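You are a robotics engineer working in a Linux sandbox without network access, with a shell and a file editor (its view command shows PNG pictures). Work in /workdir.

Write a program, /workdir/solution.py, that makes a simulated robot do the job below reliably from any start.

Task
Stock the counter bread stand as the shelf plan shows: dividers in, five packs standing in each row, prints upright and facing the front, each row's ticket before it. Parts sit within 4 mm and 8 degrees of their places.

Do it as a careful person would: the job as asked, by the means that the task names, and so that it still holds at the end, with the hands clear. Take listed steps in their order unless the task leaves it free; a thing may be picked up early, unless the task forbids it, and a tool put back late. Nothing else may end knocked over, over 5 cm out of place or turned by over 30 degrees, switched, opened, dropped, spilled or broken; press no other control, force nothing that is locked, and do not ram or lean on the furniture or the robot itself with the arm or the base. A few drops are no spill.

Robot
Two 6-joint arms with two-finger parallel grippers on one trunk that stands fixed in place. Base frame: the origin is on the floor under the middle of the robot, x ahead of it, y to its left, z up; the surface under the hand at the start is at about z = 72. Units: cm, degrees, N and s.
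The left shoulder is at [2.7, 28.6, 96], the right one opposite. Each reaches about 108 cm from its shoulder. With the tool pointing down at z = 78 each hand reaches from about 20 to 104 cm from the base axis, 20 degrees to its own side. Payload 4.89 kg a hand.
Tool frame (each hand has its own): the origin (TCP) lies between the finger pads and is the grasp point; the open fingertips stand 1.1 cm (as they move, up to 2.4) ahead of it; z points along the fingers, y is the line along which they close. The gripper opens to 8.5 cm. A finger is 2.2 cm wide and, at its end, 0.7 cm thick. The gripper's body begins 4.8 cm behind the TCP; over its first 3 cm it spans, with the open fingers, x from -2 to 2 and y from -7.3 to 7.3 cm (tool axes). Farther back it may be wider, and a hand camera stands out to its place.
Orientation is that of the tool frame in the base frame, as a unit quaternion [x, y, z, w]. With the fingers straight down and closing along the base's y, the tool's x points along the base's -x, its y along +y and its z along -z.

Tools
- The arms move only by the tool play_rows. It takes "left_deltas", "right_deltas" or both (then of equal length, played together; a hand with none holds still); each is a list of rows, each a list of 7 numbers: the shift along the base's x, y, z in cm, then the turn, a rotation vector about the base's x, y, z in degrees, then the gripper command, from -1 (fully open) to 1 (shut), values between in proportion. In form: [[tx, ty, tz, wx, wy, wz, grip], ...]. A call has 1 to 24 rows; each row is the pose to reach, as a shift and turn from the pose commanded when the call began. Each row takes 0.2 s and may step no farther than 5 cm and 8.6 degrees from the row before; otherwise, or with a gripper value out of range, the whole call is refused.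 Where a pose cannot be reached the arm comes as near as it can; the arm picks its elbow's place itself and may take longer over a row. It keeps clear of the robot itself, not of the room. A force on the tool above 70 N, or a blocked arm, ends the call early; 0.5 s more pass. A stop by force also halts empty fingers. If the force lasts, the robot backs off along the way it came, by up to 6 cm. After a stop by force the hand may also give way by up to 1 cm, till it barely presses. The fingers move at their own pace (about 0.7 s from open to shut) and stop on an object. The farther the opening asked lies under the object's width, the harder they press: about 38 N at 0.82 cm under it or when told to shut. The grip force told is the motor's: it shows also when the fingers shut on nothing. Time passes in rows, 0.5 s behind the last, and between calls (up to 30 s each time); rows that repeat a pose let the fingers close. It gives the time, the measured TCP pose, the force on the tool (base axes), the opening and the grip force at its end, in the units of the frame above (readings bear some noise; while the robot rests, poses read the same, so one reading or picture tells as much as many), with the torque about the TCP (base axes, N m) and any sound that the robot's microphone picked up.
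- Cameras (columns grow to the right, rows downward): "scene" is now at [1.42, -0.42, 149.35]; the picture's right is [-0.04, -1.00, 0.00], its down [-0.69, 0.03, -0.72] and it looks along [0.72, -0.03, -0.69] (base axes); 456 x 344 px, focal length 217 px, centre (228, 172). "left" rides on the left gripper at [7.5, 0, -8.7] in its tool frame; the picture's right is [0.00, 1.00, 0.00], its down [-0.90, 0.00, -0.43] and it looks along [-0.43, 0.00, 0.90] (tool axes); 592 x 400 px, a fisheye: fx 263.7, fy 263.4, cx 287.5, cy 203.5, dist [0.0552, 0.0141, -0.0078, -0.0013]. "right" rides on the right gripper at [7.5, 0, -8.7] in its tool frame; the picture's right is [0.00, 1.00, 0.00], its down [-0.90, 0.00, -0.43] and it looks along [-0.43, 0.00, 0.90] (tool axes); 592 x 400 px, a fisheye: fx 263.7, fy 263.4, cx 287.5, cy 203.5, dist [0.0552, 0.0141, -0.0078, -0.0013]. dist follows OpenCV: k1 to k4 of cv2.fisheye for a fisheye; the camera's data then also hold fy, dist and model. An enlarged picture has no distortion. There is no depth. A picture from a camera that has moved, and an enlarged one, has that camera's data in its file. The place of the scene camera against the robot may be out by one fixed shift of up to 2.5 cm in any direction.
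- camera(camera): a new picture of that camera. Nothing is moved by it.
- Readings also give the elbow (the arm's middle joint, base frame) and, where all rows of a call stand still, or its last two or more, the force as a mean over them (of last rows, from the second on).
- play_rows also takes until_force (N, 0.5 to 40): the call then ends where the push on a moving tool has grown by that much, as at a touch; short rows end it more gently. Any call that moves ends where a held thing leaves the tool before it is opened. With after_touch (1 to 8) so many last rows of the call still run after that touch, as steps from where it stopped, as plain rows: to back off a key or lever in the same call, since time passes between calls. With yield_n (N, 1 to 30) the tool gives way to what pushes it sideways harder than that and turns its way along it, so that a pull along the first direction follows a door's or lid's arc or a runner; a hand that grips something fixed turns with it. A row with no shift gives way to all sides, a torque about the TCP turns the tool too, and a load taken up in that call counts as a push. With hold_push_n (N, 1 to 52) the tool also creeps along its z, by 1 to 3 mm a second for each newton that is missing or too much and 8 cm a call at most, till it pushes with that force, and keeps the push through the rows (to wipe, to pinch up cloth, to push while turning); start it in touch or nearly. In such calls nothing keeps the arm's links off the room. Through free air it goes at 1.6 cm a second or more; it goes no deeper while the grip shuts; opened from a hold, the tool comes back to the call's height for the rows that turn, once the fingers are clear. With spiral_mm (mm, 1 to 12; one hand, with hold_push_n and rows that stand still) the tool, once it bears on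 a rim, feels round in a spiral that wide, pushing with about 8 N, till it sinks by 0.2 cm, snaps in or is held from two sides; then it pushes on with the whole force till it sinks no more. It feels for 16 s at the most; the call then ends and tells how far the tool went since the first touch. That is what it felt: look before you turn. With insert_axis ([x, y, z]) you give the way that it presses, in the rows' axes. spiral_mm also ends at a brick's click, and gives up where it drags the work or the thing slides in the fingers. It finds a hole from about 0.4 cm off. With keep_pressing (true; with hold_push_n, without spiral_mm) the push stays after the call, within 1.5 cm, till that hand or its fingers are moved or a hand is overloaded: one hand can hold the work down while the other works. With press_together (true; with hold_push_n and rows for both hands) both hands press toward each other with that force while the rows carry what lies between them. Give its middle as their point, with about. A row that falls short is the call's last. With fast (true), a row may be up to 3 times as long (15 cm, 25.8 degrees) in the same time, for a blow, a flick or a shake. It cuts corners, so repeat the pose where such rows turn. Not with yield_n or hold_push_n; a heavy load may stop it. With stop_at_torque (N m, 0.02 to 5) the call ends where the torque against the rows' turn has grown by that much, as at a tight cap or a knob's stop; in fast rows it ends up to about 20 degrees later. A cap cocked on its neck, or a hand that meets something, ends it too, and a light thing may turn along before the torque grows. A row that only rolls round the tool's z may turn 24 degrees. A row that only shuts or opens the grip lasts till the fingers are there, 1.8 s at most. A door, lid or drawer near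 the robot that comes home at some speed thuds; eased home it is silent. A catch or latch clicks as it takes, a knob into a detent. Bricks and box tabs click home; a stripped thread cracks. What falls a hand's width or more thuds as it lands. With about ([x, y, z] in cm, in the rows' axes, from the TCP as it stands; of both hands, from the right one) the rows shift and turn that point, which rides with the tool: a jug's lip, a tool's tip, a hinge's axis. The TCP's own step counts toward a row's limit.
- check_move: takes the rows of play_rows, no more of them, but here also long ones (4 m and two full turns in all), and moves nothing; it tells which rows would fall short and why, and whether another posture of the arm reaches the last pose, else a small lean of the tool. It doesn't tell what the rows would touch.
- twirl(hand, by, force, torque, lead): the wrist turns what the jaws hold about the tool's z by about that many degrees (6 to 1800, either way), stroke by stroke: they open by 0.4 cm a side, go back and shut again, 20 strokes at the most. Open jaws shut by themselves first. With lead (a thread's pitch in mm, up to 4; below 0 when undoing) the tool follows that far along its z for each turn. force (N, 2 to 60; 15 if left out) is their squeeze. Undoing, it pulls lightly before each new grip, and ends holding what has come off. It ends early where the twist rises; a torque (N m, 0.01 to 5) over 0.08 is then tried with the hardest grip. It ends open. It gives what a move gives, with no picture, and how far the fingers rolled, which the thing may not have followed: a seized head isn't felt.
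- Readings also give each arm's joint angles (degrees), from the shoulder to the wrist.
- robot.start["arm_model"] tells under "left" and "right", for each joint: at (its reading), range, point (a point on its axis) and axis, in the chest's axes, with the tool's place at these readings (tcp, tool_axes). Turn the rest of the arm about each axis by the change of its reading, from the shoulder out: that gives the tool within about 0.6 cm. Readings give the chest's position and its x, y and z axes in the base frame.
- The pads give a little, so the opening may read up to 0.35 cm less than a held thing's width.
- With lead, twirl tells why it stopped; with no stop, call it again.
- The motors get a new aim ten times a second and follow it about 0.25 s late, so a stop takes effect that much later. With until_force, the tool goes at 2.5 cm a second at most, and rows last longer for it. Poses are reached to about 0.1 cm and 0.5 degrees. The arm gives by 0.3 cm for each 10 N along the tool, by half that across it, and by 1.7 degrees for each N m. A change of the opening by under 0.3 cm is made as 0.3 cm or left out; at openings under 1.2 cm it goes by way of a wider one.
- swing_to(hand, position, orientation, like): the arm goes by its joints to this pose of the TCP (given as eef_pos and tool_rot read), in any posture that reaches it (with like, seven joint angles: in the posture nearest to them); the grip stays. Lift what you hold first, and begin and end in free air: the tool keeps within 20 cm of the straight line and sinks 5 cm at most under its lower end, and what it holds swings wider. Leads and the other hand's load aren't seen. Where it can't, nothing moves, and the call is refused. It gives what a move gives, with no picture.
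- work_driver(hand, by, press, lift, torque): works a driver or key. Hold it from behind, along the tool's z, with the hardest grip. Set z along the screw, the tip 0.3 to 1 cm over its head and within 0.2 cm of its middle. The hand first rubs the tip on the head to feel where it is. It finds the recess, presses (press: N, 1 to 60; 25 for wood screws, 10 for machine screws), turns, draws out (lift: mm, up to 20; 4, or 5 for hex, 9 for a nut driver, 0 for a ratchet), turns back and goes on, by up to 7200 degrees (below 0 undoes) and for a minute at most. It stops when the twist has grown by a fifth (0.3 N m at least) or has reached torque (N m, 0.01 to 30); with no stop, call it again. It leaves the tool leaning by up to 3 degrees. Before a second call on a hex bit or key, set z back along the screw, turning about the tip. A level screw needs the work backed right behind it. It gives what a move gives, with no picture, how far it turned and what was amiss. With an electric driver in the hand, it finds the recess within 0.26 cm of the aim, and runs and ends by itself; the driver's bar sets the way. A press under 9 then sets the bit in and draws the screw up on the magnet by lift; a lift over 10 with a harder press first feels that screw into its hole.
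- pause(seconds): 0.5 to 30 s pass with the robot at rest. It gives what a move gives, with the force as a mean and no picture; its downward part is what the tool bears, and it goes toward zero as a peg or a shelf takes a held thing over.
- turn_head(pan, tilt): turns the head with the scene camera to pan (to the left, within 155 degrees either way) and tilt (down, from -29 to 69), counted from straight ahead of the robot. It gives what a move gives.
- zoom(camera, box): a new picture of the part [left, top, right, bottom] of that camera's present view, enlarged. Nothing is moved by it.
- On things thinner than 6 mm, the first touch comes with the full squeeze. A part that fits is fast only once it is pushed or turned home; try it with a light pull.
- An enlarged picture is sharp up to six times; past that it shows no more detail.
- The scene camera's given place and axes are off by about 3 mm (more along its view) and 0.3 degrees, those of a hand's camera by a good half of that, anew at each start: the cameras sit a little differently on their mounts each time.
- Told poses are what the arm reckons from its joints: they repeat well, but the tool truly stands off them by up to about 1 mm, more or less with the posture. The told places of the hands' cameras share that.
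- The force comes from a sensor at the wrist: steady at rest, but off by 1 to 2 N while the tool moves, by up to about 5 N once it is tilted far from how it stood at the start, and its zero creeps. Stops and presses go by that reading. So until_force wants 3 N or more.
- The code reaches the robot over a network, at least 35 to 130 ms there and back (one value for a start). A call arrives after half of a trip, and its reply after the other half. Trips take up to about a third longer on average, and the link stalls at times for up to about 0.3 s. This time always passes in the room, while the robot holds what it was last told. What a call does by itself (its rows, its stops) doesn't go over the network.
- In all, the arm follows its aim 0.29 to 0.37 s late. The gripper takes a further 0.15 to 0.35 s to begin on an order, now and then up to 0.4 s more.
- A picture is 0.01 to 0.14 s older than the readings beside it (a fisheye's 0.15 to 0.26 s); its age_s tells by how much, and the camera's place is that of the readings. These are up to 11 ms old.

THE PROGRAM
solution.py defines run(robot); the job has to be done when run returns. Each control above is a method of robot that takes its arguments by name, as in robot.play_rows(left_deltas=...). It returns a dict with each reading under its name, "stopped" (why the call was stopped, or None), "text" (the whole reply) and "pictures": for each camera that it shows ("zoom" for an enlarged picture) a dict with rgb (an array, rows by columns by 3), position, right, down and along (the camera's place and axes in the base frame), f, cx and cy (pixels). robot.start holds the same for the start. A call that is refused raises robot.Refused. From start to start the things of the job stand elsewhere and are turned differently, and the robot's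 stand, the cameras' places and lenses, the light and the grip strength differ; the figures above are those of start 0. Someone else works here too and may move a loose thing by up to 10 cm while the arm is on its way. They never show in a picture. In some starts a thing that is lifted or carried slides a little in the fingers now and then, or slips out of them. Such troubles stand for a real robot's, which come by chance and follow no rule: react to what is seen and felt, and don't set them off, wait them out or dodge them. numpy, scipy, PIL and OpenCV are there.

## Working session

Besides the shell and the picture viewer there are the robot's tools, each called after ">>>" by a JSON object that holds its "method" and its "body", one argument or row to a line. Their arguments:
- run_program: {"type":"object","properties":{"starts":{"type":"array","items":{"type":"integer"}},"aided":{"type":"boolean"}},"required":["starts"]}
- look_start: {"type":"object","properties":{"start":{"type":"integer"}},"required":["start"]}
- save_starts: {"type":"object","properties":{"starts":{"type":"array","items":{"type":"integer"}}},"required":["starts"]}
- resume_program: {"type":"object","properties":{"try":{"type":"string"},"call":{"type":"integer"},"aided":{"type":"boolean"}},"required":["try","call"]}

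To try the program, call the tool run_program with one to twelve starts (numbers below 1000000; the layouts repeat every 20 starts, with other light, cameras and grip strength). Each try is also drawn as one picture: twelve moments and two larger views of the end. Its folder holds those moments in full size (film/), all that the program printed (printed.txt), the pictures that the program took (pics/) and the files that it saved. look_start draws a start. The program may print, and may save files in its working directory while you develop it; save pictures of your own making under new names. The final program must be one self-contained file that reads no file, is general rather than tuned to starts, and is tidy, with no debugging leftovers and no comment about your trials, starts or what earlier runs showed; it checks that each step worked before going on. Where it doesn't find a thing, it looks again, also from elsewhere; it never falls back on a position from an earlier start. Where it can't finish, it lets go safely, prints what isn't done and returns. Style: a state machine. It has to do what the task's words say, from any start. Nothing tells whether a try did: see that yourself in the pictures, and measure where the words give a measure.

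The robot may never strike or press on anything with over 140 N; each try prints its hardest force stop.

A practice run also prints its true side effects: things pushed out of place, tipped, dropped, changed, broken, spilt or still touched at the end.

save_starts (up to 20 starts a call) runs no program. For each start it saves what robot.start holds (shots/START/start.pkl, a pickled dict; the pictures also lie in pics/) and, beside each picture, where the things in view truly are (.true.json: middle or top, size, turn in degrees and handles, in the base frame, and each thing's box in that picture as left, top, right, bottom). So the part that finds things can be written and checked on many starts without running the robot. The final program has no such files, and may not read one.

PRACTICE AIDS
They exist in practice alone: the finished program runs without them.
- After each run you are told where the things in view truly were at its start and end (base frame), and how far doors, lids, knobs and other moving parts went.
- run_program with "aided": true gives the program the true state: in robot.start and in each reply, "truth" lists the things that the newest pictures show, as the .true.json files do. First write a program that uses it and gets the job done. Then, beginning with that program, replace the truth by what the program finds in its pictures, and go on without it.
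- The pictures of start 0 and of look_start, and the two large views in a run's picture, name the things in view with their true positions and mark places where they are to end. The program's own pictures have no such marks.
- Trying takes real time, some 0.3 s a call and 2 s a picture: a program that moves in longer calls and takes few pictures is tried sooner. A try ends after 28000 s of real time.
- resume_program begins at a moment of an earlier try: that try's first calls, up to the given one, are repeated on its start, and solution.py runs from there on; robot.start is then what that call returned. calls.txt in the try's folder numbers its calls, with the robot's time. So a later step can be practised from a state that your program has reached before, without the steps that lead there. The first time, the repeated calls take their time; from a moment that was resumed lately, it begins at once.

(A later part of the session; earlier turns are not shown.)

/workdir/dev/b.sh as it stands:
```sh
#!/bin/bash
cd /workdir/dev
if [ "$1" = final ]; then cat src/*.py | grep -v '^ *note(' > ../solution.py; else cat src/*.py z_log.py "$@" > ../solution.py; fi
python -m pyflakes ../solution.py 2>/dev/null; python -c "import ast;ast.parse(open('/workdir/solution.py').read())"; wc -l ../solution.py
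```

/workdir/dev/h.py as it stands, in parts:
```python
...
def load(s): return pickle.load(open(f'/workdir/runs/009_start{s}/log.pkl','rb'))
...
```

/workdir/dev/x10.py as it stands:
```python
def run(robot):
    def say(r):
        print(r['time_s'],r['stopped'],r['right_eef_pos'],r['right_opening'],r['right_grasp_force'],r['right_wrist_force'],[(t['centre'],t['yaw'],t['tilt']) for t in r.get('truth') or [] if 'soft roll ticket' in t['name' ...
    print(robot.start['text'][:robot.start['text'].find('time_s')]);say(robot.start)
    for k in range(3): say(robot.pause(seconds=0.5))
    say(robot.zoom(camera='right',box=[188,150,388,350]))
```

>>> {"method": "resume_program", "body": {
  "try": "047_start133",
  "call": 422,
  "aided": true
}}

```text
start 133: the program crashed; ended at 943 s after 4 calls; force stops 0; side effects: row soft ticket is still touched; picture: runs/052_start133/film.png
truly, at the start (base frame, cm): counter bread stand middle [73.4, 1.9, 76.0], turned -87.0 degrees; row divider middle [64.6, -39.7, 75.3], turned -93.0 degrees; row divider middle [64.4, -43.3, 75.3], turned -93.0 degrees; fresh soft roll pack middle [54.2, -29.6, 75.7], turned -86.0 degrees; fresh soft roll pack middle [59.4, -29.2, 75.7], turned -86.0 degrees; fresh soft roll pack middle [64.6, -28.8, 75.7], turned -86.0 degrees; fresh soft roll pack middle [69.8, -28.4, 75.7], turned -86.0 degrees; fresh soft roll pack middle [74.9, -27.9, 75.7], turned -86.0 degrees; soft roll ticket middle [83.7, -45.1, 75.0], turned -98.0 degrees; fresh milk roll pack middle [61.1, 46.8, 75.7], turned -94.0 degrees; fresh milk roll pack middle [66.3, 46.5, 75.7], turned -94.0 degrees; fresh milk roll pack middle [71.5, 46.2, 75.7], turned -94.0 degrees; fresh milk roll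 pack middle [76.7, 45.9, 75.7], turned -94.0 degrees; fresh milk roll pack middle [81.8, 45.6, 75.7], turned -94.0 degrees; milk roll ticket middle [85.8, -30.1, 75.0], turned -98.0 degrees; fresh bean roll pack middle [60.4, 34.3, 75.7], turned -94.0 degrees
truly, at the end (base frame, cm): counter bread stand middle [73.4, 1.9, 76.0], turned -87.0 degrees; row divider middle [74.9, 8.3, 76.9], turned -87.0 degrees; row divider middle [75.6, -4.3, 76.9], turned -86.0 degrees; fresh soft roll pack middle [81.3, 15.1, 77.7], turned -86.0 degrees; fresh soft roll pack middle [77.7, 14.8, 77.7], turned -86.0 degrees; fresh soft roll pack middle [74.1, 14.5, 77.7], turned -86.0 degrees; fresh soft roll pack middle [70.5, 14.3, 77.7], turned -86.0 degrees; fresh soft roll pack middle [66.9, 14.1, 77.7], turned -86.0 degrees; soft roll ticket middle [83.6, -45.1, 78.0], turned -98.0 degrees; fresh milk roll pack middle [82.0, 2.5, 77.7], turned -88.0 degrees; fresh milk roll pack middle [78.3, 2.2, 77.7], turned -85.0 degrees; fresh milk roll pack middle [74.8, 1.8, 77.7], turned -85.0 degrees; fresh milk roll pack middle [71.2, 1.6, 77.7], turned -86.0 degrees; fresh milk roll pack middle [67.6, 1.6, 77.7], turned -85.0 degrees; milk roll ticket middle [85.7, -30.1, 75.0], turned -98.0 degrees; fresh bean roll pack middle [82.8, -10.2, 77.7], turned -87.0 degrees

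939.5 None [83.56, -45.01, 80.72] 0.39 16.1 [0.1, -0.1, -0.6] [([83.6, -45.1, 78.0], -98.0, 0)]
940.6 None [83.56, -45.01, 80.72] 0.39 16.4 [-0.2, -0.7, -0.7] [([83.6, -45.1, 78.0], -98.0, 0)]
941.6 None [83.56, -45.01, 80.72] 0.39 16.3 [0.2, -0.3, -1.0] [([83.6, -45.1, 78.0], -98.0, 0)]
942.7 None [83.56, -45.01, 80.72] 0.39 16.1 [0.0, 0.0, -0.3] [([83.6, -45.1, 78.0], -98.0, 0)]
Traceback (most recent call last):
  File "solution.py", line 2083, in run
    say(robot.zoom(camera='right',box=[188,150,388,350]))
    ~~~^^^^^^^^^^^^^^^^^^^^^^^^^^^^^^^^^^^^^^^^^^^^^^^^^^
  File "solution.py", line 2080, in say
    print(r['time_s'],r['stopped'],r['right_eef_pos'],r['right_opening'],r['right_grasp_force'],r['right_wrist_force'],[(t['centre'],t['yaw'],t['tilt']) for t in r.get('truth') or [] if 'soft roll ticket' in t['name']])
          ~^^^^^^^^^^
KeyError: 'time_s'
```

```bash
cd /workdir/dev; cat > t95.py <<'E'
import pickle,glob,sys
exec(open('/workdir/dev/h.py').read())
for f in sorted(glob.glob('/workdir/runs/0[345]*/log.pkl'))[-42:]:
    try: ev=pickle.load(open(f,'rb'))
    except Exception as e: continue
    seqs=[];cur=[];st=''
    for e in ev:
        if e[0]=='state': st=e[1]
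        if e[0]=='call' and 'right_opening' in e[3]:
            r=e[3];h=[s for s in('left','right') if 0.1<r[s+'_opening']<0.7]
            if h: cur.append('%s%.2f/%.0f'%(st[0],r[h[0]+'_opening'],r[h[0]+'_grasp_force']))
            elif cur: seqs.append(cur);cur=[]
    if seqs: print(f.split('/')[3],' '.join(seqs[0][:4]),'||',' '.join(seqs[-1][:6]))
E
python t95.py
```

```text
037_start12 g0.29/32 c0.29/31 c0.29/32 e0.29/32 || p0.32/32 f0.29/31 f0.29/31 f0.29/31 i0.29/32 i0.29/32
037_start14 g0.29/15 c0.29/15 c0.29/15 e0.29/15 || p0.31/14 f0.29/15 f0.29/15 f0.29/15 i0.29/15 i0.29/15
037_start5 g0.29/20 c0.29/20 c0.29/20 e0.29/20 || p0.32/20 f0.29/20 f0.29/20 f0.29/19 i0.29/20 i0.29/19
037_start6 g0.28/22 c0.28/22 c0.28/22 e0.28/22 || p0.32/22 f0.28/22 f0.28/22 f0.28/22 i0.28/22 i0.28/22
037_start7 g0.28/16 c0.28/16 c0.28/16 e0.28/16 || p0.32/16 f0.32/16 f0.28/16 f0.28/16 i0.28/16 i0.28/16
037_start9 g0.27/33 c0.27/34 c0.27/34 e0.27/34 || p0.27/34 f0.27/34 f0.27/34 f0.27/33 i0.27/33 i0.27/34
038_start12 g0.29/32 c0.29/32 || g0.29/32 c0.29/32
038_start5 g0.29/20 c0.29/20 || p0.32/20 f0.29/20 f0.32/20 f0.29/20 i0.29/20 i0.29/20
038_start6 g0.28/22 c0.28/22 || p0.32/21 f0.28/22 f0.28/23 f0.28/22 i0.28/22 i0.28/22
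038_start7 g0.28/16 c0.28/16 || p0.32/16 f0.28/16 f0.28/16 f0.28/16 f0.28/16 f0.28/16
038_start9 g0.27/34 c0.27/33 || p0.27/34 f0.27/33 f0.27/34 f0.27/34 i0.27/34 i0.27/33
039_start103 g0.29/27 c0.29/26 c0.29/26 e0.29/27 || g0.41/28 c0.41/28 c0.41/28 c0.41/28 e0.41/28 i0.41/27
039_start104 g0.29/24 c0.29/24 c0.29/24 e0.29/24 || g0.41/25 c0.41/25 c0.41/25 c0.41/25 e0.41/25 i0.41/26
039_start74 g0.30/22 c0.30/22 c0.30/22 e0.30/22 || g0.41/23 c0.41/24 c0.41/23 e0.41/23 i0.41/23
039_start75 g0.28/37 c0.28/38 c0.28/38 e0.28/38 || g0.41/39 c0.41/39 c0.41/38 e0.41/39 i0.41/38
039_start76 g0.28/35 c0.28/36 c0.28/36 e0.28/36 || g0.41/36 c0.41/37 c0.41/37 e0.41/37 i0.41/37
039_start77 g0.27/23 c0.27/22 c0.27/23 e0.27/23 || p0.27/23 f0.27/22 f0.27/23 f0.27/23 i0.27/22 i0.27/23
039_start78 g0.28/28 c0.28/28 c0.28/28 e0.28/28 || g0.40/29 c0.40/29 c0.40/29 e0.40/29 i0.40/29
039_start79 g0.29/25 c0.29/25 c0.29/25 e0.29/24 || g0.40/26 c0.40/26 c0.40/26 e0.40/26 i0.40/26
039_start80 g0.29/24 c0.29/24 c0.29/24 e0.29/24 || g0.43/26 c0.40/25 c0.40/25 c0.40/25 c0.40/25 c0.40/25
039_start81 g0.28/37 c0.28/36 c0.28/36 e0.28/37 || g0.41/38 c0.41/38 c0.41/38 e0.41/38 i0.41/38
039_start82 g0.30/35 c0.30/35 c0.30/35 e0.30/35 || g0.41/36 c0.41/36 c0.41/36 e0.41/36 i0.41/36
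039_start85 g0.30/38 c0.30/39 c0.30/38 e0.30/39 || g0.41/40 c0.41/40 c0.41/40 e0.41/40 i0.41/40
040_start0 g0.29/33 c0.29/32 c0.29/33 e0.29/33 || g0.29/33 c0.29/32 c0.29/33 e0.29/33 p0.29/32 p0.29/33
040_start1 g0.26/22 c0.26/22 c0.26/22 e0.26/22 || g0.26/22 c0.26/22 c0.26/22 e0.26/22 p0.33/22 p0.33/22
040_start12 g0.29/31 c0.29/32 c0.29/32 e0.29/32 || p0.32/31 f0.29/32 f0.29/31 f0.29/32 f0.29/32 f0.29/32
040_start3 g0.27/32 c0.27/31 c0.27/32 e0.27/32 || p0.27/32 f0.27/32 f0.27/32 f0.27/31 i0.27/31 i0.27/32
040_start4 g0.29/35 c0.29/36 c0.29/36 e0.29/36 || p0.31/35 f0.29/36 f0.29/36 f0.29/36 i0.31/35 i0.31/35
040_start5 g0.29/19 c0.29/20 c0.29/20 e0.29/20 || p0.32/20 f0.32/20 f0.32/20 f0.32/20 i0.32/20 i0.32/20
041_start0 g0.29/33 c0.29/33 c0.29/32 e0.29/32 || p0.32/32 f0.29/33 f0.29/33 f0.29/32 i0.32/33 i0.32/32
041_start1 g0.26/22 c0.33/22 || p0.33/22 f0.33/22 f0.33/22 f0.33/22 i0.33/22 i0.33/22
041_start17 g0.28/32 c0.28/33 c0.28/32 e0.28/33 || p0.32/32 f0.28/32 f0.28/33 f0.28/33 i0.32/32 i0.32/32
041_start3 g0.27/32 c0.27/31 c0.27/32 e0.27/32 || p0.27/32 f0.27/31 f0.27/32 f0.27/32 i0.31/32 i0.31/32
041_start4 g0.29/36 c0.29/35 c0.29/36 e0.29/36 || p0.29/35 f0.29/36 f0.29/36 f0.29/36 i0.29/36 i0.29/36
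042_start12 g0.29/31 c0.29/32 || p0.29/32 f0.32/32 f0.29/32 f0.29/31 i0.29/32 i0.29/32
042_start14 g0.29/15 c0.29/15 || p0.31/15 f0.29/15 f0.31/15 f0.31/15 f0.31/15 f0.31/16
042_start3 g0.27/32 c0.27/31 || p0.31/32 f0.27/31 f0.27/31 f0.27/32 i0.31/32 i0.31/31
042_start7 g0.28/16 c0.28/16 || p0.32/16 f0.28/16 f0.28/16 f0.28/16 i0.28/16 i0.28/16
042_start9 g0.27/34 c0.27/34 || p0.27/33 f0.27/33 f0.27/34 f0.27/34 i0.27/34 i0.27/34
049_start127 g0.41/37 c0.41/37 c0.41/37 e0.41/36 || g0.41/36 c0.41/37 c0.41/37 e0.41/37 i0.41/37
050_start127 g0.41/37 c0.41/37 c0.41/36 e0.41/37 || g0.41/37 c0.41/36 c0.41/37 e0.41/36 i0.41/37
```

```bash
cd /workdir/dev; sed -n 419,436p ../runs/047_start133/calls.txt | tr '\n' '|'; sed -i '$d' x10.py; sed -i 's/range(3)/range(1)/' x10.py; ./b.sh x10.py
```

```text
419 933.9 s play_rows|420 936.4 s play_rows|421 937.7 s play_rows|422 939.1 s play_rows|423 941.8 s play_rows|424 941.9 s zoom|425 946.0 s play_rows|426 946.1 s zoom|427 950.2 s play_rows|428 950.2 s zoom|429 959.2 s play_rows|430 960.9 s play_rows|431 962.6 s play_rows|432 968.1 s play_rows|433 970.5 s play_rows|434 971.8 s play_rows|435 973.3 s play_rows|436 975.9 s play_rows|2082 ../solution.py
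```

>>> {"method": "resume_program", "body": {
  "try": "047_start133",
  "call": 436,
  "aided": true
}}

```text
start 133: the program ran to its end; ended at 978 s after 1 calls; force stops 0; side effects: none; picture: runs/053_start133/film.png
truly, at the start (base frame, cm): counter bread stand middle [73.4, 1.9, 76.0], turned -87.0 degrees; row divider middle [64.6, -39.7, 75.3], turned -93.0 degrees; row divider middle [64.4, -43.3, 75.3], turned -93.0 degrees; fresh soft roll pack middle [54.2, -29.6, 75.7], turned -86.0 degrees; fresh soft roll pack middle [59.4, -29.2, 75.7], turned -86.0 degrees; fresh soft roll pack middle [64.6, -28.8, 75.7], turned -86.0 degrees; fresh soft roll pack middle [69.8, -28.4, 75.7], turned -86.0 degrees; fresh soft roll pack middle [74.9, -27.9, 75.7], turned -86.0 degrees; soft roll ticket middle [83.7, -45.1, 75.0], turned -98.0 degrees; fresh milk roll pack middle [61.1, 46.8, 75.7], turned -94.0 degrees; fresh milk roll pack middle [66.3, 46.5, 75.7], turned -94.0 degrees; fresh milk roll pack middle [71.5, 46.2, 75.7], turned -94.0 degrees; fresh milk roll pack middle [76.7, 45.9, 75.7], turned -94.0 degrees; fresh milk roll pack middle [81.8, 45.6, 75.7], turned -94.0 degrees; milk roll ticket middle [85.8, -30.1, 75.0], turned -98.0 degrees; fresh bean roll pack middle [60.4, 34.3, 75.7], turned -94.0 degrees
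truly, at the end (base frame, cm): counter bread stand middle [73.4, 1.9, 76.0], turned -87.0 degrees; row divider middle [74.9, 8.3, 76.9], turned -87.0 degrees; row divider middle [75.6, -4.3, 76.9], turned -86.0 degrees; fresh soft roll pack middle [81.3, 15.1, 77.7], turned -86.0 degrees; fresh soft roll pack middle [77.7, 14.8, 77.7], turned -86.0 degrees; fresh soft roll pack middle [74.1, 14.5, 77.7], turned -86.0 degrees; fresh soft roll pack middle [70.5, 14.3, 77.7], turned -86.0 degrees; fresh soft roll pack middle [66.9, 14.1, 77.7], turned -86.0 degrees; soft roll ticket middle [83.2, -45.0, 75.0], turned -95.0 degrees; fresh milk roll pack middle [82.0, 2.5, 77.7], turned -88.0 degrees; fresh milk roll pack middle [78.3, 2.2, 77.7], turned -85.0 degrees; fresh milk roll pack middle [74.8, 1.8, 77.7], turned -85.0 degrees; fresh milk roll pack middle [71.2, 1.6, 77.7], turned -86.0 degrees; fresh milk roll pack middle [67.6, 1.6, 77.7], turned -85.0 degrees; milk roll ticket middle [84.6, -29.9, 75.0], turned -95.0 degrees; fresh bean roll pack middle [82.8, -10.2, 77.7], turned -87.0 degrees

976.6 None [84.98, -35.19, 88.16] 8.5 0.0 [-0.2, 0.3, -0.5] [([83.3, -45.1, 75.0], -95.0, 1)]
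977.6 None [84.98, -35.19, 88.18] 8.5 0.0 [0.1, 0.2, -0.2] [([83.2, -45.0, 75.0], -95.0, 1)]
```

```bash
cd /workdir/dev; cat > x12.py <<'E'
SEED=7
WHEN=lambda r:[17,18,19]
AT=lambda r,L:r.uniform(5,L)
E
./b.sh x_drop.py x12.py
```

```text
2105 ../solution.py
```

>>> {"method": "run_program", "body": {
  "starts": [0,1,3,4,5,6,8,9,10,11,12,14],
  "aided": true
}}

```text
start 0: the program ran to its end; ended at 3175 s after 1217 calls; force stops 0; side effects: none; picture: runs/054_start0/film.png
truly, at the start (base frame, cm): counter bread stand middle [76.9, -5.5, 76.0], turned -95.0 degrees; row divider middle [80.9, -47.7, 75.3], turned -74.0 degrees; row divider middle [81.8, -51.2, 75.3], turned -74.0 degrees; fresh soft roll pack middle [68.1, -35.3, 75.7], turned -86.0 degrees; fresh soft roll pack middle [73.3, -34.9, 75.7], turned -86.0 degrees; fresh soft roll pack middle [78.5, -34.5, 75.7], turned -86.0 degrees; fresh soft roll pack middle [83.7, -34.0, 75.7], turned -86.0 degrees; fresh soft roll pack middle [88.8, -33.6, 75.7], turned -86.0 degrees; soft roll ticket middle [98.6, -41.4, 75.0], turned -122.0 degrees; fresh milk roll pack middle [69.3, 40.7, 75.7], turned -88.0 degrees; fresh milk roll pack middle [74.5, 41.0, 75.7], turned -88.0 degrees; fresh milk roll pack middle [79.7, 41.2, 75.7], turned -88.0 degrees; fresh milk roll pack middle [84.9, 41.5, 75.7], turned -88.0 degrees; fresh milk roll pack middle [90.0, 41.7, 75.7], turned -88.0 degrees; milk roll ticket middle [106.7, -28.5, 75.0], turned -122.0 degrees; fresh bean roll pack middle [69.9, 28.2, 75.7], turned -88.0 degrees
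truly, at the end (base frame, cm): counter bread stand middle [76.8, -5.3, 76.0], turned -95.0 degrees; row divider middle [79.3, 0.8, 76.9], turned -95.0 degrees; row divider middle [78.1, -11.8, 76.9], turned -95.0 degrees; fresh soft roll pack middle [86.7, 6.4, 77.7], turned -96.0 degrees; fresh soft roll pack middle [83.1, 6.8, 77.7], turned -95.0 degrees; fresh soft roll pack middle [79.5, 7.1, 77.7], turned -95.0 degrees; fresh soft roll pack middle [75.9, 7.5, 77.7], turned -95.0 degrees; fresh soft roll pack middle [72.3, 7.7, 77.7], turned -94.0 degrees; soft roll ticket middle [77.9, -21.3, 76.5], turned -93.0 degrees; fresh milk roll pack middle [85.5, -6.1, 77.7], turned -96.0 degrees; fresh milk roll pack middle [81.9, -5.7, 77.7], turned -94.0 degrees; fresh milk roll pack middle [78.3, -5.4, 77.7], turned -94.0 degrees; fresh milk roll pack middle [74.7, -5.0, 77.7], turned -93.0 degrees; fresh milk roll pack middle [71.1, -4.6, 77.7], turned -93.0 degrees; milk roll ticket middle [64.6, -4.1, 75.0], turned -95.0 degrees; fresh bean roll pack middle [84.3, -18.6, 77.7], turned -95.0 degrees
Trouble: the step 'carry' does not succeed.
Trouble: the step 'approach' does not succeed.
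Not done: pink pack, pink pack, green ticket, pink ticket.

start 1: the program ran to its end; ended at 2844 s after 1054 calls; force stops 0; side effects: none; picture: runs/054_start1/film.png
truly, at the start (base frame, cm): counter bread stand middle [83.8, -2.8, 76.0], turned -90.0 degrees; row divider middle [74.5, -49.7, 75.3], turned -102.0 degrees; row divider middle [73.7, -53.2, 75.3], turned -102.0 degrees; fresh soft roll pack middle [62.1, -34.8, 75.7], turned -94.0 degrees; fresh soft roll pack middle [67.3, -35.1, 75.7], turned -94.0 degrees; fresh soft roll pack middle [72.5, -35.4, 75.7], turned -94.0 degrees; fresh soft roll pack middle [77.7, -35.7, 75.7], turned -94.0 degrees; fresh soft roll pack middle [82.8, -36.0, 75.7], turned -94.0 degrees; soft roll ticket middle [96.5, -42.3, 75.0], turned -108.0 degrees; fresh milk roll pack middle [65.0, 38.3, 75.7], turned -76.0 degrees; fresh milk roll pack middle [70.0, 39.6, 75.7], turned -76.0 degrees; fresh milk roll pack middle [75.0, 40.8, 75.7], turned -76.0 degrees; fresh milk roll pack middle [80.1, 42.1, 75.7], turned -76.0 degrees; fresh milk roll pack middle [85.0, 43.4, 75.7], turned -77.0 degrees; milk roll ticket middle [101.2, -27.8, 75.0], turned -108.0 degrees; fresh bean roll pack middle [68.0, 26.2, 75.7], turned -76.0 degrees
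truly, at the end (base frame, cm): counter bread stand middle [83.8, -2.8, 76.0], turned -90.0 degrees; row divider middle [85.7, 3.4, 76.9], turned -90.0 degrees; row divider middle [85.6, -9.1, 76.9], turned -90.0 degrees; fresh soft roll pack middle [88.7, 9.3, 76.1], turned -88.0 degrees; fresh soft roll pack middle [67.1, -35.1, 75.7], turned -94.0 degrees; fresh soft roll pack middle [72.3, -35.4, 75.7], turned -94.0 degrees; fresh soft roll pack middle [77.5, -35.7, 75.7], turned -94.0 degrees; fresh soft roll pack middle [82.5, -36.1, 75.7], turned -94.0 degrees; soft roll ticket middle [71.5, 9.7, 75.0], turned -89.0 degrees; fresh milk roll pack middle [92.5, -2.9, 77.7], turned -90.0 degrees; fresh milk roll pack middle [88.9, -3.0, 77.7], turned -90.0 degrees; fresh milk roll pack middle [85.4, -2.9, 77.7], turned -90.0 degrees; fresh milk roll pack middle [81.8, -2.9, 77.7], turned -90.0 degrees; fresh milk roll pack middle [78.2, -2.8, 77.7], turned -91.0 degrees; milk roll ticket middle [71.5, -2.9, 75.0], turned -90.0 degrees; fresh bean roll pack middle [92.6, -15.5, 77.7], turned -90.0 degrees
Trouble: no hand can bring the green pack to its place.
Not done: green pack, green pack, green pack, green pack, green pack.

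start 3: the program ran to its end; ended at 2117 s after 839 calls; force stops 0; side effects: none; picture: runs/054_start3/film.png
truly, at the start (base frame, cm): counter bread stand middle [82.2, 1.1, 76.0], turned 170.0 degrees; row divider middle [79.6, -39.9, 75.3], turned -81.0 degrees; row divider middle [80.1, -43.4, 75.3], turned -81.0 degrees; fresh soft roll pack middle [67.1, -25.4, 75.7], turned -87.0 degrees; fresh soft roll pack middle [72.3, -25.1, 75.7], turned -87.0 degrees; fresh soft roll pack middle [77.4, -24.8, 75.7], turned -87.0 degrees; fresh soft roll pack middle [82.6, -24.4, 75.7], turned -87.0 degrees; fresh soft roll pack middle [87.7, -24.1, 75.7], turned -87.0 degrees; soft roll ticket middle [98.0, -35.5, 75.0], turned -123.0 degrees; fresh milk roll pack middle [73.0, 43.0, 75.7], turned -91.0 degrees; fresh milk roll pack middle [78.2, 42.9, 75.7], turned -92.0 degrees; fresh milk roll pack middle [83.4, 42.8, 75.7], turned -91.0 degrees; fresh milk roll pack middle [88.6, 42.7, 75.7], turned -91.0 degrees; fresh milk roll pack middle [93.7, 42.6, 75.7], turned -92.0 degrees; milk roll ticket middle [106.3, -22.7, 75.0], turned -123.0 degrees; fresh bean roll pack middle [72.7, 30.5, 75.7], turned -91.0 degrees
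truly, at the end (base frame, cm): counter bread stand middle [82.2, 1.1, 76.0], turned 170.0 degrees; row divider middle [88.1, -1.8, 76.9], turned -10.0 degrees; row divider middle [75.7, 0.3, 76.9], turned 170.0 degrees; fresh soft roll pack middle [93.5, -9.5, 77.6], turned 172.0 degrees; fresh soft roll pack middle [93.9, -6.0, 77.7], turned 170.0 degrees; fresh soft roll pack middle [94.5, -2.4, 77.7], turned 169.0 degrees; fresh soft roll pack middle [95.1, 1.1, 77.7], turned 170.0 degrees; fresh soft roll pack middle [95.7, 4.6, 77.7], turned 170.0 degrees; soft roll ticket middle [96.7, 11.1, 75.0], turned 170.0 degrees; fresh milk roll pack middle [80.8, -7.5, 77.7], turned 171.0 degrees; fresh milk roll pack middle [81.5, -3.9, 77.7], turned 172.0 degrees; fresh milk roll pack middle [82.1, -0.3, 77.7], turned 172.0 degrees; fresh milk roll pack middle [82.7, 3.3, 77.7], turned 172.0 degrees; fresh milk roll pack middle [83.4, 6.8, 77.7], turned 172.0 degrees; milk roll ticket middle [84.3, 13.2, 75.0], turned 170.0 degrees; fresh bean roll pack middle [68.5, -5.4, 77.7], turned 170.0 degrees
The stand is stocked.

start 4: the program ran to its end; ended at 1918 s after 787 calls; force stops 0; side effects: none; picture: runs/054_start4/film.png
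truly, at the start (base frame, cm): counter bread stand middle [78.3, -0.5, 76.0], turned -171.0 degrees; row divider middle [71.1, -39.1, 75.3], turned -118.0 degrees; row divider middle [69.4, -42.3, 75.3], turned -118.0 degrees; fresh soft roll pack middle [60.6, -24.9, 75.7], turned -90.0 degrees; fresh soft roll pack middle [65.8, -24.8, 75.7], turned -90.0 degrees; fresh soft roll pack middle [71.0, -24.7, 75.7], turned -90.0 degrees; fresh soft roll pack middle [76.2, -24.7, 75.7], turned -90.0 degrees; fresh soft roll pack middle [81.3, -24.6, 75.7], turned -90.0 degrees; soft roll ticket middle [95.4, -38.7, 75.0], turned -86.0 degrees; fresh milk roll pack middle [71.6, 41.9, 75.7], turned -82.0 degrees; fresh milk roll pack middle [76.8, 42.7, 75.7], turned -82.0 degrees; fresh milk roll pack middle [81.9, 43.4, 75.7], turned -82.0 degrees; fresh milk roll pack middle [87.0, 44.2, 75.7], turned -82.0 degrees; fresh milk roll pack middle [92.1, 44.9, 75.7], turned -83.0 degrees; milk roll ticket middle [94.3, -23.6, 75.0], turned -86.0 degrees; fresh bean roll pack middle [73.4, 29.5, 75.7], turned -82.0 degrees
truly, at the end (base frame, cm): counter bread stand middle [79.2, 0.2, 76.0], turned -170.0 degrees; row divider middle [85.8, -0.6, 76.9], turned -170.0 degrees; row divider middle [73.3, -2.7, 76.9], turned -170.0 degrees; fresh soft roll pack middle [93.1, -6.2, 77.7], turned -170.0 degrees; fresh soft roll pack middle [92.6, -2.7, 77.7], turned -170.0 degrees; fresh soft roll pack middle [92.1, 0.9, 77.7], turned -170.0 degrees; fresh soft roll pack middle [91.2, 4.4, 77.7], turned -170.0 degrees; fresh soft roll pack middle [90.7, 8.0, 77.7], turned -171.0 degrees; soft roll ticket middle [89.6, 14.5, 75.0], turned -170.0 degrees; fresh milk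 roll pack middle [80.8, -8.2, 77.7], turned -172.0 degrees; fresh milk roll pack middle [80.0, -4.6, 77.7], turned -170.0 degrees; fresh milk roll pack middle [79.5, -1.0, 77.7], turned -169.0 degrees; fresh milk roll pack middle [78.9, 2.5, 77.7], turned -169.0 degrees; fresh milk roll pack middle [78.4, 6.1, 77.7], turned -168.0 degrees; milk roll ticket middle [99.1, -15.5, 72.2], turned 155.0 degrees; fresh bean roll pack middle [68.3, -10.6, 77.7], turned -171.0 degrees
Trouble: the step 'carry' does not succeed.
Trouble: the pink ticket cannot change hands.
Not done: blue ticket, pink ticket.

start 5: the program ran to its end; ended at 3184 s after 1371 calls; force stops 0; side effects: none; picture: runs/054_start5/film.png
truly, at the start (base frame, cm): counter bread stand middle [69.8, -16.0, 76.0], turned -89.0 degrees; row divider middle [68.3, -59.9, 75.3], turned -97.0 degrees; row divider middle [67.8, -63.5, 75.3], turned -97.0 degrees; fresh soft roll pack middle [57.2, -45.5, 75.7], turned -89.0 degrees; fresh soft roll pack middle [62.4, -45.4, 75.7], turned -89.0 degrees; fresh soft roll pack middle [67.6, -45.3, 75.7], turned -89.0 degrees; fresh soft roll pack middle [72.8, -45.2, 75.7], turned -89.0 degrees; fresh soft roll pack middle [77.9, -45.1, 75.7], turned -90.0 degrees; soft roll ticket middle [91.4, -56.3, 75.0], turned -117.0 degrees; fresh milk roll pack middle [58.0, 25.9, 75.7], turned -67.0 degrees; fresh milk roll pack middle [62.8, 28.0, 75.7], turned -67.0 degrees; fresh milk roll pack middle [67.6, 30.0, 75.7], turned -67.0 degrees; fresh milk roll pack middle [72.4, 32.1, 75.7], turned -67.0 degrees; fresh milk roll pack middle [77.1, 34.1, 75.7], turned -68.0 degrees; milk roll ticket middle [98.3, -42.8, 75.0], turned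 -117.0 degrees; fresh bean roll pack middle [62.9, 14.4, 75.7], turned -67.0 degrees
truly, at the end (base frame, cm): counter bread stand middle [69.8, -16.0, 76.0], turned -89.0 degrees; row divider middle [71.6, -9.6, 76.9], turned -89.0 degrees; row divider middle [71.8, -22.2, 76.9], turned -89.0 degrees; fresh soft roll pack middle [78.3, -3.2, 77.7], turned -89.0 degrees; fresh soft roll pack middle [74.7, -3.3, 77.7], turned -89.0 degrees; fresh soft roll pack middle [71.1, -3.4, 77.7], turned -89.0 degrees; fresh soft roll pack middle [67.5, -3.4, 77.7], turned -88.0 degrees; fresh soft roll pack middle [64.0, -3.5, 77.7], turned -89.0 degrees; soft roll ticket middle [57.4, -3.5, 75.0], turned -89.0 degrees; fresh milk roll pack middle [78.5, -15.9, 77.7], turned -90.0 degrees; fresh milk roll pack middle [74.9, -15.8, 77.7], turned -89.0 degrees; fresh milk roll pack middle [71.3, -15.8, 77.7], turned -89.0 degrees; fresh milk roll pack middle [67.7, -15.9, 77.7], turned -88.0 degrees; fresh milk roll pack middle [64.2, -15.9, 77.7], turned -88.0 degrees; milk roll ticket middle [72.7, -27.1, 76.6], turned -85.0 degrees; fresh bean roll pack middle [78.7, -28.5, 77.7], turned -90.0 degrees
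Trouble: a blue ticket is not to be found.
Not done: blue ticket.

start 6: the program ran to its end; ended at 2255 s after 905 calls; force stops 0; side effects: none; picture: runs/054_start6/film.png
truly, at the start (base frame, cm): counter bread stand middle [72.2, -11.1, 76.0], turned -88.0 degrees; row divider middle [73.4, -54.4, 75.3], turned -71.0 degrees; row divider middle [74.6, -57.8, 75.3], turned -71.0 degrees; fresh soft roll pack middle [63.5, -38.8, 75.7], turned -90.0 degrees; fresh soft roll pack middle [68.7, -38.8, 75.7], turned -90.0 degrees; fresh soft roll pack middle [73.9, -38.8, 75.7], turned -90.0 degrees; fresh soft roll pack middle [79.1, -38.8, 75.7], turned -90.0 degrees; fresh soft roll pack middle [84.2, -38.8, 75.7], turned -91.0 degrees; soft roll ticket middle [92.9, -40.6, 75.0], turned -83.0 degrees; fresh milk roll pack middle [76.3, 36.0, 75.7], turned -102.0 degrees; fresh milk roll pack middle [81.4, 35.0, 75.7], turned -102.0 degrees; fresh milk roll pack middle [86.5, 34.0, 75.7], turned -101.0 degrees; fresh milk roll pack middle [91.6, 32.9, 75.7], turned -102.0 degrees; fresh milk roll pack middle [96.6, 32.0, 75.7], turned -102.0 degrees; milk roll ticket middle [91.1, -25.5, 75.0], turned -83.0 degrees; fresh bean roll pack middle [73.8, 23.7, 75.7], turned -102.0 degrees
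truly, at the end (base frame, cm): counter bread stand middle [72.2, -11.1, 76.0], turned -88.0 degrees; row divider middle [74.0, -4.7, 76.9], turned -88.0 degrees; row divider middle [74.3, -17.3, 76.9], turned -88.0 degrees; fresh soft roll pack middle [80.6, 1.8, 77.7], turned -89.0 degrees; fresh soft roll pack middle [77.0, 1.7, 77.7], turned -89.0 degrees; fresh soft roll pack middle [73.4, 1.6, 77.7], turned -88.0 degrees; fresh soft roll pack middle [69.8, 1.6, 77.7], turned -89.0 degrees; fresh soft roll pack middle [66.2, 1.4, 77.7], turned -88.0 degrees; soft roll ticket middle [59.6, 1.1, 75.0], turned -88.0 degrees; fresh milk roll pack middle [81.0, -10.8, 77.7], turned -89.0 degrees; fresh milk roll pack middle [77.4, -10.9, 77.7], turned -88.0 degrees; fresh milk roll pack middle [73.8, -11.0, 77.7], turned -88.0 degrees; fresh milk roll pack middle [70.2, -11.1, 77.7], turned -87.0 degrees; fresh milk roll pack middle [66.6, -11.3, 77.7], turned -87.0 degrees; milk roll ticket middle [86.6, -28.5, 74.8], turned -9.0 degrees; fresh bean roll pack middle [81.0, -23.1, 77.5], turned -86.0 degrees
Trouble: a blue ticket is not to be found.
Not done: blue ticket.

start 8: the program ran to its end; ended at 3344 s after 1357 calls; force stops 0; side effects: none; picture: runs/054_start8/film.png
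truly, at the start (base frame, cm): counter bread stand middle [71.2, 1.5, 76.0], turned -87.0 degrees; row divider middle [72.1, -42.3, 75.3], turned -95.0 degrees; row divider middle [71.8, -45.8, 75.3], turned -95.0 degrees; fresh soft roll pack middle [59.4, -28.4, 75.7], turned -98.0 degrees; fresh soft roll pack middle [64.5, -29.0, 75.7], turned -97.0 degrees; fresh soft roll pack middle [69.7, -29.7, 75.7], turned -97.0 degrees; fresh soft roll pack middle [74.8, -30.3, 75.7], turned -98.0 degrees; fresh soft roll pack middle [79.9, -30.9, 75.7], turned -98.0 degrees; soft roll ticket middle [90.6, -35.7, 75.0], turned -89.0 degrees; fresh milk roll pack middle [62.7, 42.6, 75.7], turned -72.0 degrees; fresh milk roll pack middle [67.6, 44.2, 75.7], turned -72.0 degrees; fresh milk roll pack middle [72.5, 45.8, 75.7], turned -72.0 degrees; fresh milk roll pack middle [77.5, 47.5, 75.7], turned -72.0 degrees; fresh milk roll pack middle [82.3, 49.1, 75.7], turned -72.0 degrees; milk roll ticket middle [90.2, -20.5, 75.0], turned -89.0 degrees; fresh bean roll pack middle [66.6, 30.7, 75.7], turned -72.0 degrees
truly, at the end (base frame, cm): counter bread stand middle [71.6, 1.5, 76.0], turned -86.0 degrees; row divider middle [73.0, 7.9, 76.9], turned -86.0 degrees; row divider middle [74.0, -4.7, 76.9], turned -86.0 degrees; fresh soft roll pack middle [79.3, 14.7, 77.7], turned -86.0 degrees; fresh soft roll pack middle [75.7, 14.4, 77.7], turned -85.0 degrees; fresh soft roll pack middle [72.2, 13.9, 77.7], turned -85.0 degrees; fresh soft roll pack middle [68.6, 13.8, 77.7], turned -84.0 degrees; fresh soft roll pack middle [65.0, 13.5, 77.7], turned -85.0 degrees; soft roll ticket middle [68.5, -11.0, 76.4], turned -82.0 degrees; fresh milk roll pack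 middle [80.3, 2.2, 77.7], turned -85.0 degrees; fresh milk roll pack middle [76.7, 1.8, 77.7], turned -84.0 degrees; fresh milk roll pack middle [73.1, 1.5, 77.7], turned -84.0 degrees; fresh milk roll pack middle [69.5, 1.3, 77.7], turned -84.0 degrees; fresh milk roll pack middle [65.9, 1.1, 77.7], turned -84.0 degrees; milk roll ticket middle [72.3, -8.5, 76.6], turned -83.0 degrees; fresh bean roll pack middle [81.3, -10.6, 77.7], turned -87.0 degrees
Trouble: a green ticket is not to be found.
Trouble: a blue ticket is not to be found.
Trouble: the step 'trace' does not succeed.
Not done: green ticket, blue ticket, pink pack.

start 9: the program ran to its end; ended at 2554 s after 1052 calls; force stops 0; side effects: none; picture: runs/054_start9/film.png
truly, at the start (base frame, cm): counter bread stand middle [71.9, -9.7, 76.0], turned -97.0 degrees; row divider middle [64.6, -49.4, 75.3], turned -100.0 degrees; row divider middle [63.9, -52.9, 75.3], turned -100.0 degrees; fresh soft roll pack middle [52.5, -39.0, 75.7], turned -91.0 degrees; fresh soft roll pack middle [57.7, -39.1, 75.7], turned -91.0 degrees; fresh soft roll pack middle [62.9, -39.2, 75.7], turned -91.0 degrees; fresh soft roll pack middle [68.1, -39.2, 75.7], turned -91.0 degrees; fresh soft roll pack middle [73.2, -39.3, 75.7], turned -92.0 degrees; soft roll ticket middle [92.3, -51.2, 75.0], turned -71.0 degrees; fresh milk roll pack middle [63.7, 32.5, 75.7], turned -81.0 degrees; fresh milk roll pack middle [68.8, 33.3, 75.7], turned -81.0 degrees; fresh milk roll pack middle [73.9, 34.1, 75.7], turned -81.0 degrees; fresh milk roll pack middle [79.1, 34.9, 75.7], turned -81.0 degrees; fresh milk roll pack middle [84.1, 35.8, 75.7], turned -82.0 degrees; milk roll ticket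 middle [87.3, -36.9, 75.0], turned -71.0 degrees; fresh bean roll pack middle [65.6, 20.1, 75.7], turned -81.0 degrees
truly, at the end (base frame, cm): counter bread stand middle [71.9, -9.7, 76.0], turned -97.0 degrees; row divider middle [74.6, -3.7, 76.9], turned -97.0 degrees; row divider middle [73.0, -16.3, 76.9], turned -97.0 degrees; fresh soft roll pack middle [82.2, 1.7, 77.7], turned -97.0 degrees; fresh soft roll pack middle [78.6, 2.0, 77.7], turned -96.0 degrees; fresh soft roll pack middle [75.1, 2.6, 77.7], turned -96.0 degrees; fresh soft roll pack middle [71.5, 3.1, 77.7], turned -97.0 degrees; fresh soft roll pack middle [67.9, 3.5, 77.7], turned -97.0 degrees; soft roll ticket middle [61.4, 4.4, 75.0], turned -97.0 degrees; fresh milk roll pack middle [80.6, -10.8, 77.7], turned -98.0 degrees; fresh milk roll pack middle [77.0, -10.4, 77.7], turned -97.0 degrees; fresh milk roll pack middle [73.5, -9.9, 77.7], turned -97.0 degrees; fresh milk roll pack middle [69.7, -9.2, 77.5], turned -97.0 degrees; fresh milk roll pack middle [65.0, -8.5, 77.7], turned -96.0 degrees; milk roll ticket middle [67.0, -10.3, 77.2], turned 171.0 degrees; fresh bean roll pack middle [78.9, -23.3, 77.7], turned -97.0 degrees
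Trouble: a blue ticket is not to be found.
Trouble: the pink ticket cannot change hands.
Not done: blue ticket, pink ticket.

start 10: the program ran to its end; ended at 1833 s after 787 calls; force stops 0; side effects: none; picture: runs/054_start10/film.png
truly, at the start (base frame, cm): counter bread stand middle [70.6, -14.0, 76.0], turned -96.0 degrees; row divider middle [66.6, -53.9, 75.3], turned -89.0 degrees; row divider middle [66.7, -57.5, 75.3], turned -89.0 degrees; fresh soft roll pack middle [53.5, -43.8, 75.7], turned -90.0 degrees; fresh soft roll pack middle [58.7, -43.8, 75.7], turned -90.0 degrees; fresh soft roll pack middle [63.9, -43.8, 75.7], turned -90.0 degrees; fresh soft roll pack middle [69.1, -43.8, 75.7], turned -90.0 degrees; fresh soft roll pack middle [74.2, -43.8, 75.7], turned -91.0 degrees; soft roll ticket middle [81.4, -58.9, 75.0], turned -93.0 degrees; fresh milk roll pack middle [60.1, 27.3, 75.7], turned -72.0 degrees; fresh milk roll pack middle [65.1, 28.9, 75.7], turned -72.0 degrees; fresh milk roll pack middle [70.0, 30.5, 75.7], turned -72.0 degrees; fresh milk roll pack middle [75.0, 32.1, 75.7], turned -72.0 degrees; fresh milk roll pack middle [79.8, 33.7, 75.7], turned -73.0 degrees; milk roll ticket middle [82.1, -43.7, 75.0], turned -93.0 degrees; fresh bean roll pack middle [64.0, 15.4, 75.7], turned -72.0 degrees
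truly, at the end (base frame, cm): counter bread stand middle [70.6, -14.0, 76.0], turned -96.0 degrees; row divider middle [71.9, -20.5, 76.9], turned -96.0 degrees; row divider middle [73.3, -7.9, 76.9], turned -96.0 degrees; fresh soft roll pack middle [80.7, -2.4, 77.7], turned -96.0 degrees; fresh soft roll pack middle [77.1, -2.0, 77.7], turned -96.0 degrees; fresh soft roll pack middle [73.5, -1.7, 77.7], turned -96.0 degrees; fresh soft roll pack middle [70.0, -1.2, 77.7], turned -95.0 degrees; fresh soft roll pack middle [66.4, -0.9, 77.7], turned -95.0 degrees; soft roll ticket middle [59.8, -0.2, 75.0], turned -96.0 degrees; fresh milk roll pack middle [79.3, -14.9, 77.7], turned -95.0 degrees; fresh milk roll pack middle [75.7, -14.4, 77.7], turned -95.0 degrees; fresh milk roll pack middle [72.1, -14.1, 77.7], turned -95.0 degrees; fresh milk roll pack middle [68.5, -13.7, 77.7], turned -95.0 degrees; fresh milk roll pack middle [64.9, -13.3, 77.7], turned -94.0 degrees; milk roll ticket middle [65.3, -24.9, 76.6], turned -97.0 degrees; fresh bean roll pack middle [78.0, -27.5, 77.7], turned -97.0 degrees
Trouble: a blue ticket is not to be found.
Not done: blue ticket.

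start 11: the program ran to its end; ended at 1886 s after 759 calls; force stops 0; side effects: none; picture: runs/054_start11/film.png
truly, at the start (base frame, cm): counter bread stand middle [70.8, -4.8, 76.0], turned -91.0 degrees; row divider middle [63.6, -45.7, 75.3], turned -85.0 degrees; row divider middle [63.9, -49.3, 75.3], turned -85.0 degrees; fresh soft roll pack middle [58.1, -34.0, 75.7], turned -90.0 degrees; fresh soft roll pack middle [63.3, -34.0, 75.7], turned -90.0 degrees; fresh soft roll pack middle [68.5, -34.0, 75.7], turned -90.0 degrees; fresh soft roll pack middle [73.7, -34.0, 75.7], turned -90.0 degrees; fresh soft roll pack middle [78.8, -33.9, 75.7], turned -91.0 degrees; soft roll ticket middle [89.3, -40.8, 75.0], turned -93.0 degrees; fresh milk roll pack middle [59.9, 38.4, 75.7], turned -73.0 degrees; fresh milk roll pack middle [64.9, 39.9, 75.7], turned -74.0 degrees; fresh milk roll pack middle [69.8, 41.4, 75.7], turned -73.0 degrees; fresh milk roll pack middle [74.8, 42.9, 75.7], turned -73.0 degrees; fresh milk roll pack middle [79.7, 44.4, 75.7], turned -74.0 degrees; milk roll ticket middle [90.1, -25.6, 75.0], turned -93.0 degrees; fresh bean roll pack middle [63.5, 26.4, 75.7], turned -73.0 degrees
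truly, at the end (base frame, cm): counter bread stand middle [70.8, -4.8, 76.0], turned -91.0 degrees; row divider middle [72.9, 1.5, 76.9], turned -91.0 degrees; row divider middle [72.6, -11.1, 76.9], turned -91.0 degrees; fresh soft roll pack middle [79.9, 7.7, 77.7], turned -92.0 degrees; fresh soft roll pack middle [76.3, 7.8, 77.7], turned -90.0 degrees; fresh soft roll pack middle [72.7, 7.8, 77.7], turned -91.0 degrees; fresh soft roll pack middle [69.1, 7.8, 77.7], turned -90.0 degrees; fresh soft roll pack middle [65.5, 7.9, 77.7], turned -90.0 degrees; soft roll ticket middle [58.9, 8.2, 75.0], turned -91.0 degrees; fresh milk roll pack middle [79.5, -4.9, 77.7], turned -91.0 degrees; fresh milk roll pack middle [75.9, -4.8, 77.7], turned -91.0 degrees; fresh milk roll pack middle [72.4, -4.7, 77.7], turned -90.0 degrees; fresh milk roll pack middle [68.8, -4.6, 77.7], turned -90.0 degrees; fresh milk roll pack middle [65.2, -4.5, 77.7], turned -89.0 degrees; milk roll ticket middle [58.6, -4.5, 75.0], turned -91.0 degrees; fresh bean roll pack middle [79.2, -17.5, 77.7], turned -92.0 degrees
The stand is stocked.

start 12: the program ran to its end; ended at 1278 s after 559 calls; force stops 0; side effects: none; picture: runs/054_start12/film.png
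truly, at the start (base frame, cm): counter bread stand middle [76.5, 1.0, 76.0], turned -90.0 degrees; row divider middle [71.3, -41.3, 75.3], turned -108.0 degrees; row divider middle [70.2, -44.8, 75.3], turned -108.0 degrees; fresh soft roll pack middle [58.0, -26.3, 75.7], turned -96.0 degrees; fresh soft roll pack middle [63.2, -26.9, 75.7], turned -96.0 degrees; fresh soft roll pack middle [68.4, -27.4, 75.7], turned -96.0 degrees; fresh soft roll pack middle [73.5, -27.9, 75.7], turned -96.0 degrees; fresh soft roll pack middle [78.6, -28.4, 75.7], turned -97.0 degrees; soft roll ticket middle [86.6, -42.1, 75.0], turned -96.0 degrees; fresh milk roll pack middle [65.0, 42.2, 75.7], turned -72.0 degrees; fresh milk roll pack middle [69.9, 43.8, 75.7], turned -72.0 degrees; fresh milk roll pack middle [74.9, 45.4, 75.7], turned -72.0 degrees; fresh milk roll pack middle [79.8, 47.1, 75.7], turned -72.0 degrees; fresh milk roll pack middle [84.6, 48.7, 75.7], turned -72.0 degrees; milk roll ticket middle [88.2, -27.0, 75.0], turned -96.0 degrees; fresh bean roll pack middle [68.9, 30.3, 75.7], turned -72.0 degrees
truly, at the end (base frame, cm): counter bread stand middle [76.5, 1.0, 76.0], turned -90.0 degrees; row divider middle [78.4, 7.3, 76.9], turned -90.0 degrees; row divider middle [78.4, -5.3, 76.9], turned -90.0 degrees; fresh soft roll pack middle [85.2, 13.6, 77.7], turned -90.0 degrees; fresh soft roll pack middle [81.6, 13.6, 77.7], turned -89.0 degrees; fresh soft roll pack middle [78.0, 13.6, 77.7], turned -89.0 degrees; fresh soft roll pack middle [74.4, 13.6, 77.7], turned -89.0 degrees; fresh soft roll pack middle [70.8, 13.7, 77.7], turned -89.0 degrees; soft roll ticket middle [64.2, 13.6, 75.0], turned -90.0 degrees; fresh milk roll pack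 middle [85.1, 1.2, 77.7], turned -89.0 degrees; fresh milk roll pack middle [81.5, 1.0, 77.7], turned -89.0 degrees; fresh milk roll pack middle [77.9, 1.2, 77.7], turned -88.0 degrees; fresh milk roll pack middle [74.3, 1.0, 77.7], turned -88.0 degrees; fresh milk roll pack middle [70.7, 1.1, 77.7], turned -88.0 degrees; milk roll ticket middle [64.2, 1.0, 75.0], turned -90.0 degrees; fresh bean roll pack middle [85.2, -11.7, 77.7], turned -90.0 degrees
The stand is stocked.

start 14: the program ran to its end; ended at 2531 s after 1037 calls; force stops 0; side effects: none; picture: runs/054_start14/film.png
truly, at the start (base frame, cm): counter bread stand middle [72.4, 1.0, 76.0], turned -95.0 degrees; row divider middle [73.6, -42.6, 75.3], turned -73.0 degrees; row divider middle [74.6, -46.0, 75.3], turned -73.0 degrees; fresh soft roll pack middle [60.9, -29.9, 75.7], turned -91.0 degrees; fresh soft roll pack middle [66.1, -29.9, 75.7], turned -91.0 degrees; fresh soft roll pack middle [71.3, -29.9, 75.7], turned -91.0 degrees; fresh soft roll pack middle [76.5, -29.9, 75.7], turned -91.0 degrees; fresh soft roll pack middle [81.6, -29.9, 75.7], turned -91.0 degrees; soft roll ticket middle [96.0, -43.8, 75.0], turned -99.0 degrees; fresh milk roll pack middle [74.5, 47.5, 75.7], turned -108.0 degrees; fresh milk roll pack middle [79.4, 46.0, 75.7], turned -108.0 degrees; fresh milk roll pack middle [84.4, 44.4, 75.7], turned -108.0 degrees; fresh milk roll pack middle [89.4, 42.8, 75.7], turned -108.0 degrees; fresh milk roll pack middle [94.2, 41.3, 75.7], turned -108.0 degrees; milk roll ticket middle [98.5, -28.8, 75.0], turned -99.0 degrees; fresh bean roll pack middle [70.7, 35.6, 75.7], turned -108.0 degrees
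truly, at the end (base frame, cm): counter bread stand middle [72.4, 1.0, 76.0], turned -95.0 degrees; row divider middle [74.9, 7.1, 76.9], turned -95.0 degrees; row divider middle [73.8, -5.5, 76.9], turned -95.0 degrees; fresh soft roll pack middle [82.2, 12.8, 77.7], turned -95.0 degrees; fresh soft roll pack middle [78.6, 13.2, 77.7], turned -94.0 degrees; fresh soft roll pack middle [75.0, 13.4, 77.7], turned -94.0 degrees; fresh soft roll pack middle [71.5, 13.8, 77.7], turned -94.0 degrees; fresh soft roll pack middle [67.9, 14.1, 77.7], turned -94.0 degrees; soft roll ticket middle [62.4, 3.4, 75.4], turned -5.0 degrees; fresh milk roll pack middle [81.1, 0.2, 77.7], turned -95.0 degrees; fresh milk roll pack middle [77.6, 0.6, 77.7], turned -96.0 degrees; fresh milk roll pack middle [74.1, 0.6, 77.7], turned -98.0 degrees; fresh milk roll pack middle [70.6, 1.3, 77.7], turned -99.0 degrees; fresh milk roll pack middle [66.8, 1.8, 77.6], turned -98.0 degrees; milk roll ticket middle [60.2, 2.1, 75.0], turned -95.0 degrees; fresh bean roll pack middle [80.0, -12.4, 77.7], turned -95.0 degrees
Trouble: the step 'approach' does not succeed.
Not done: green ticket.
```

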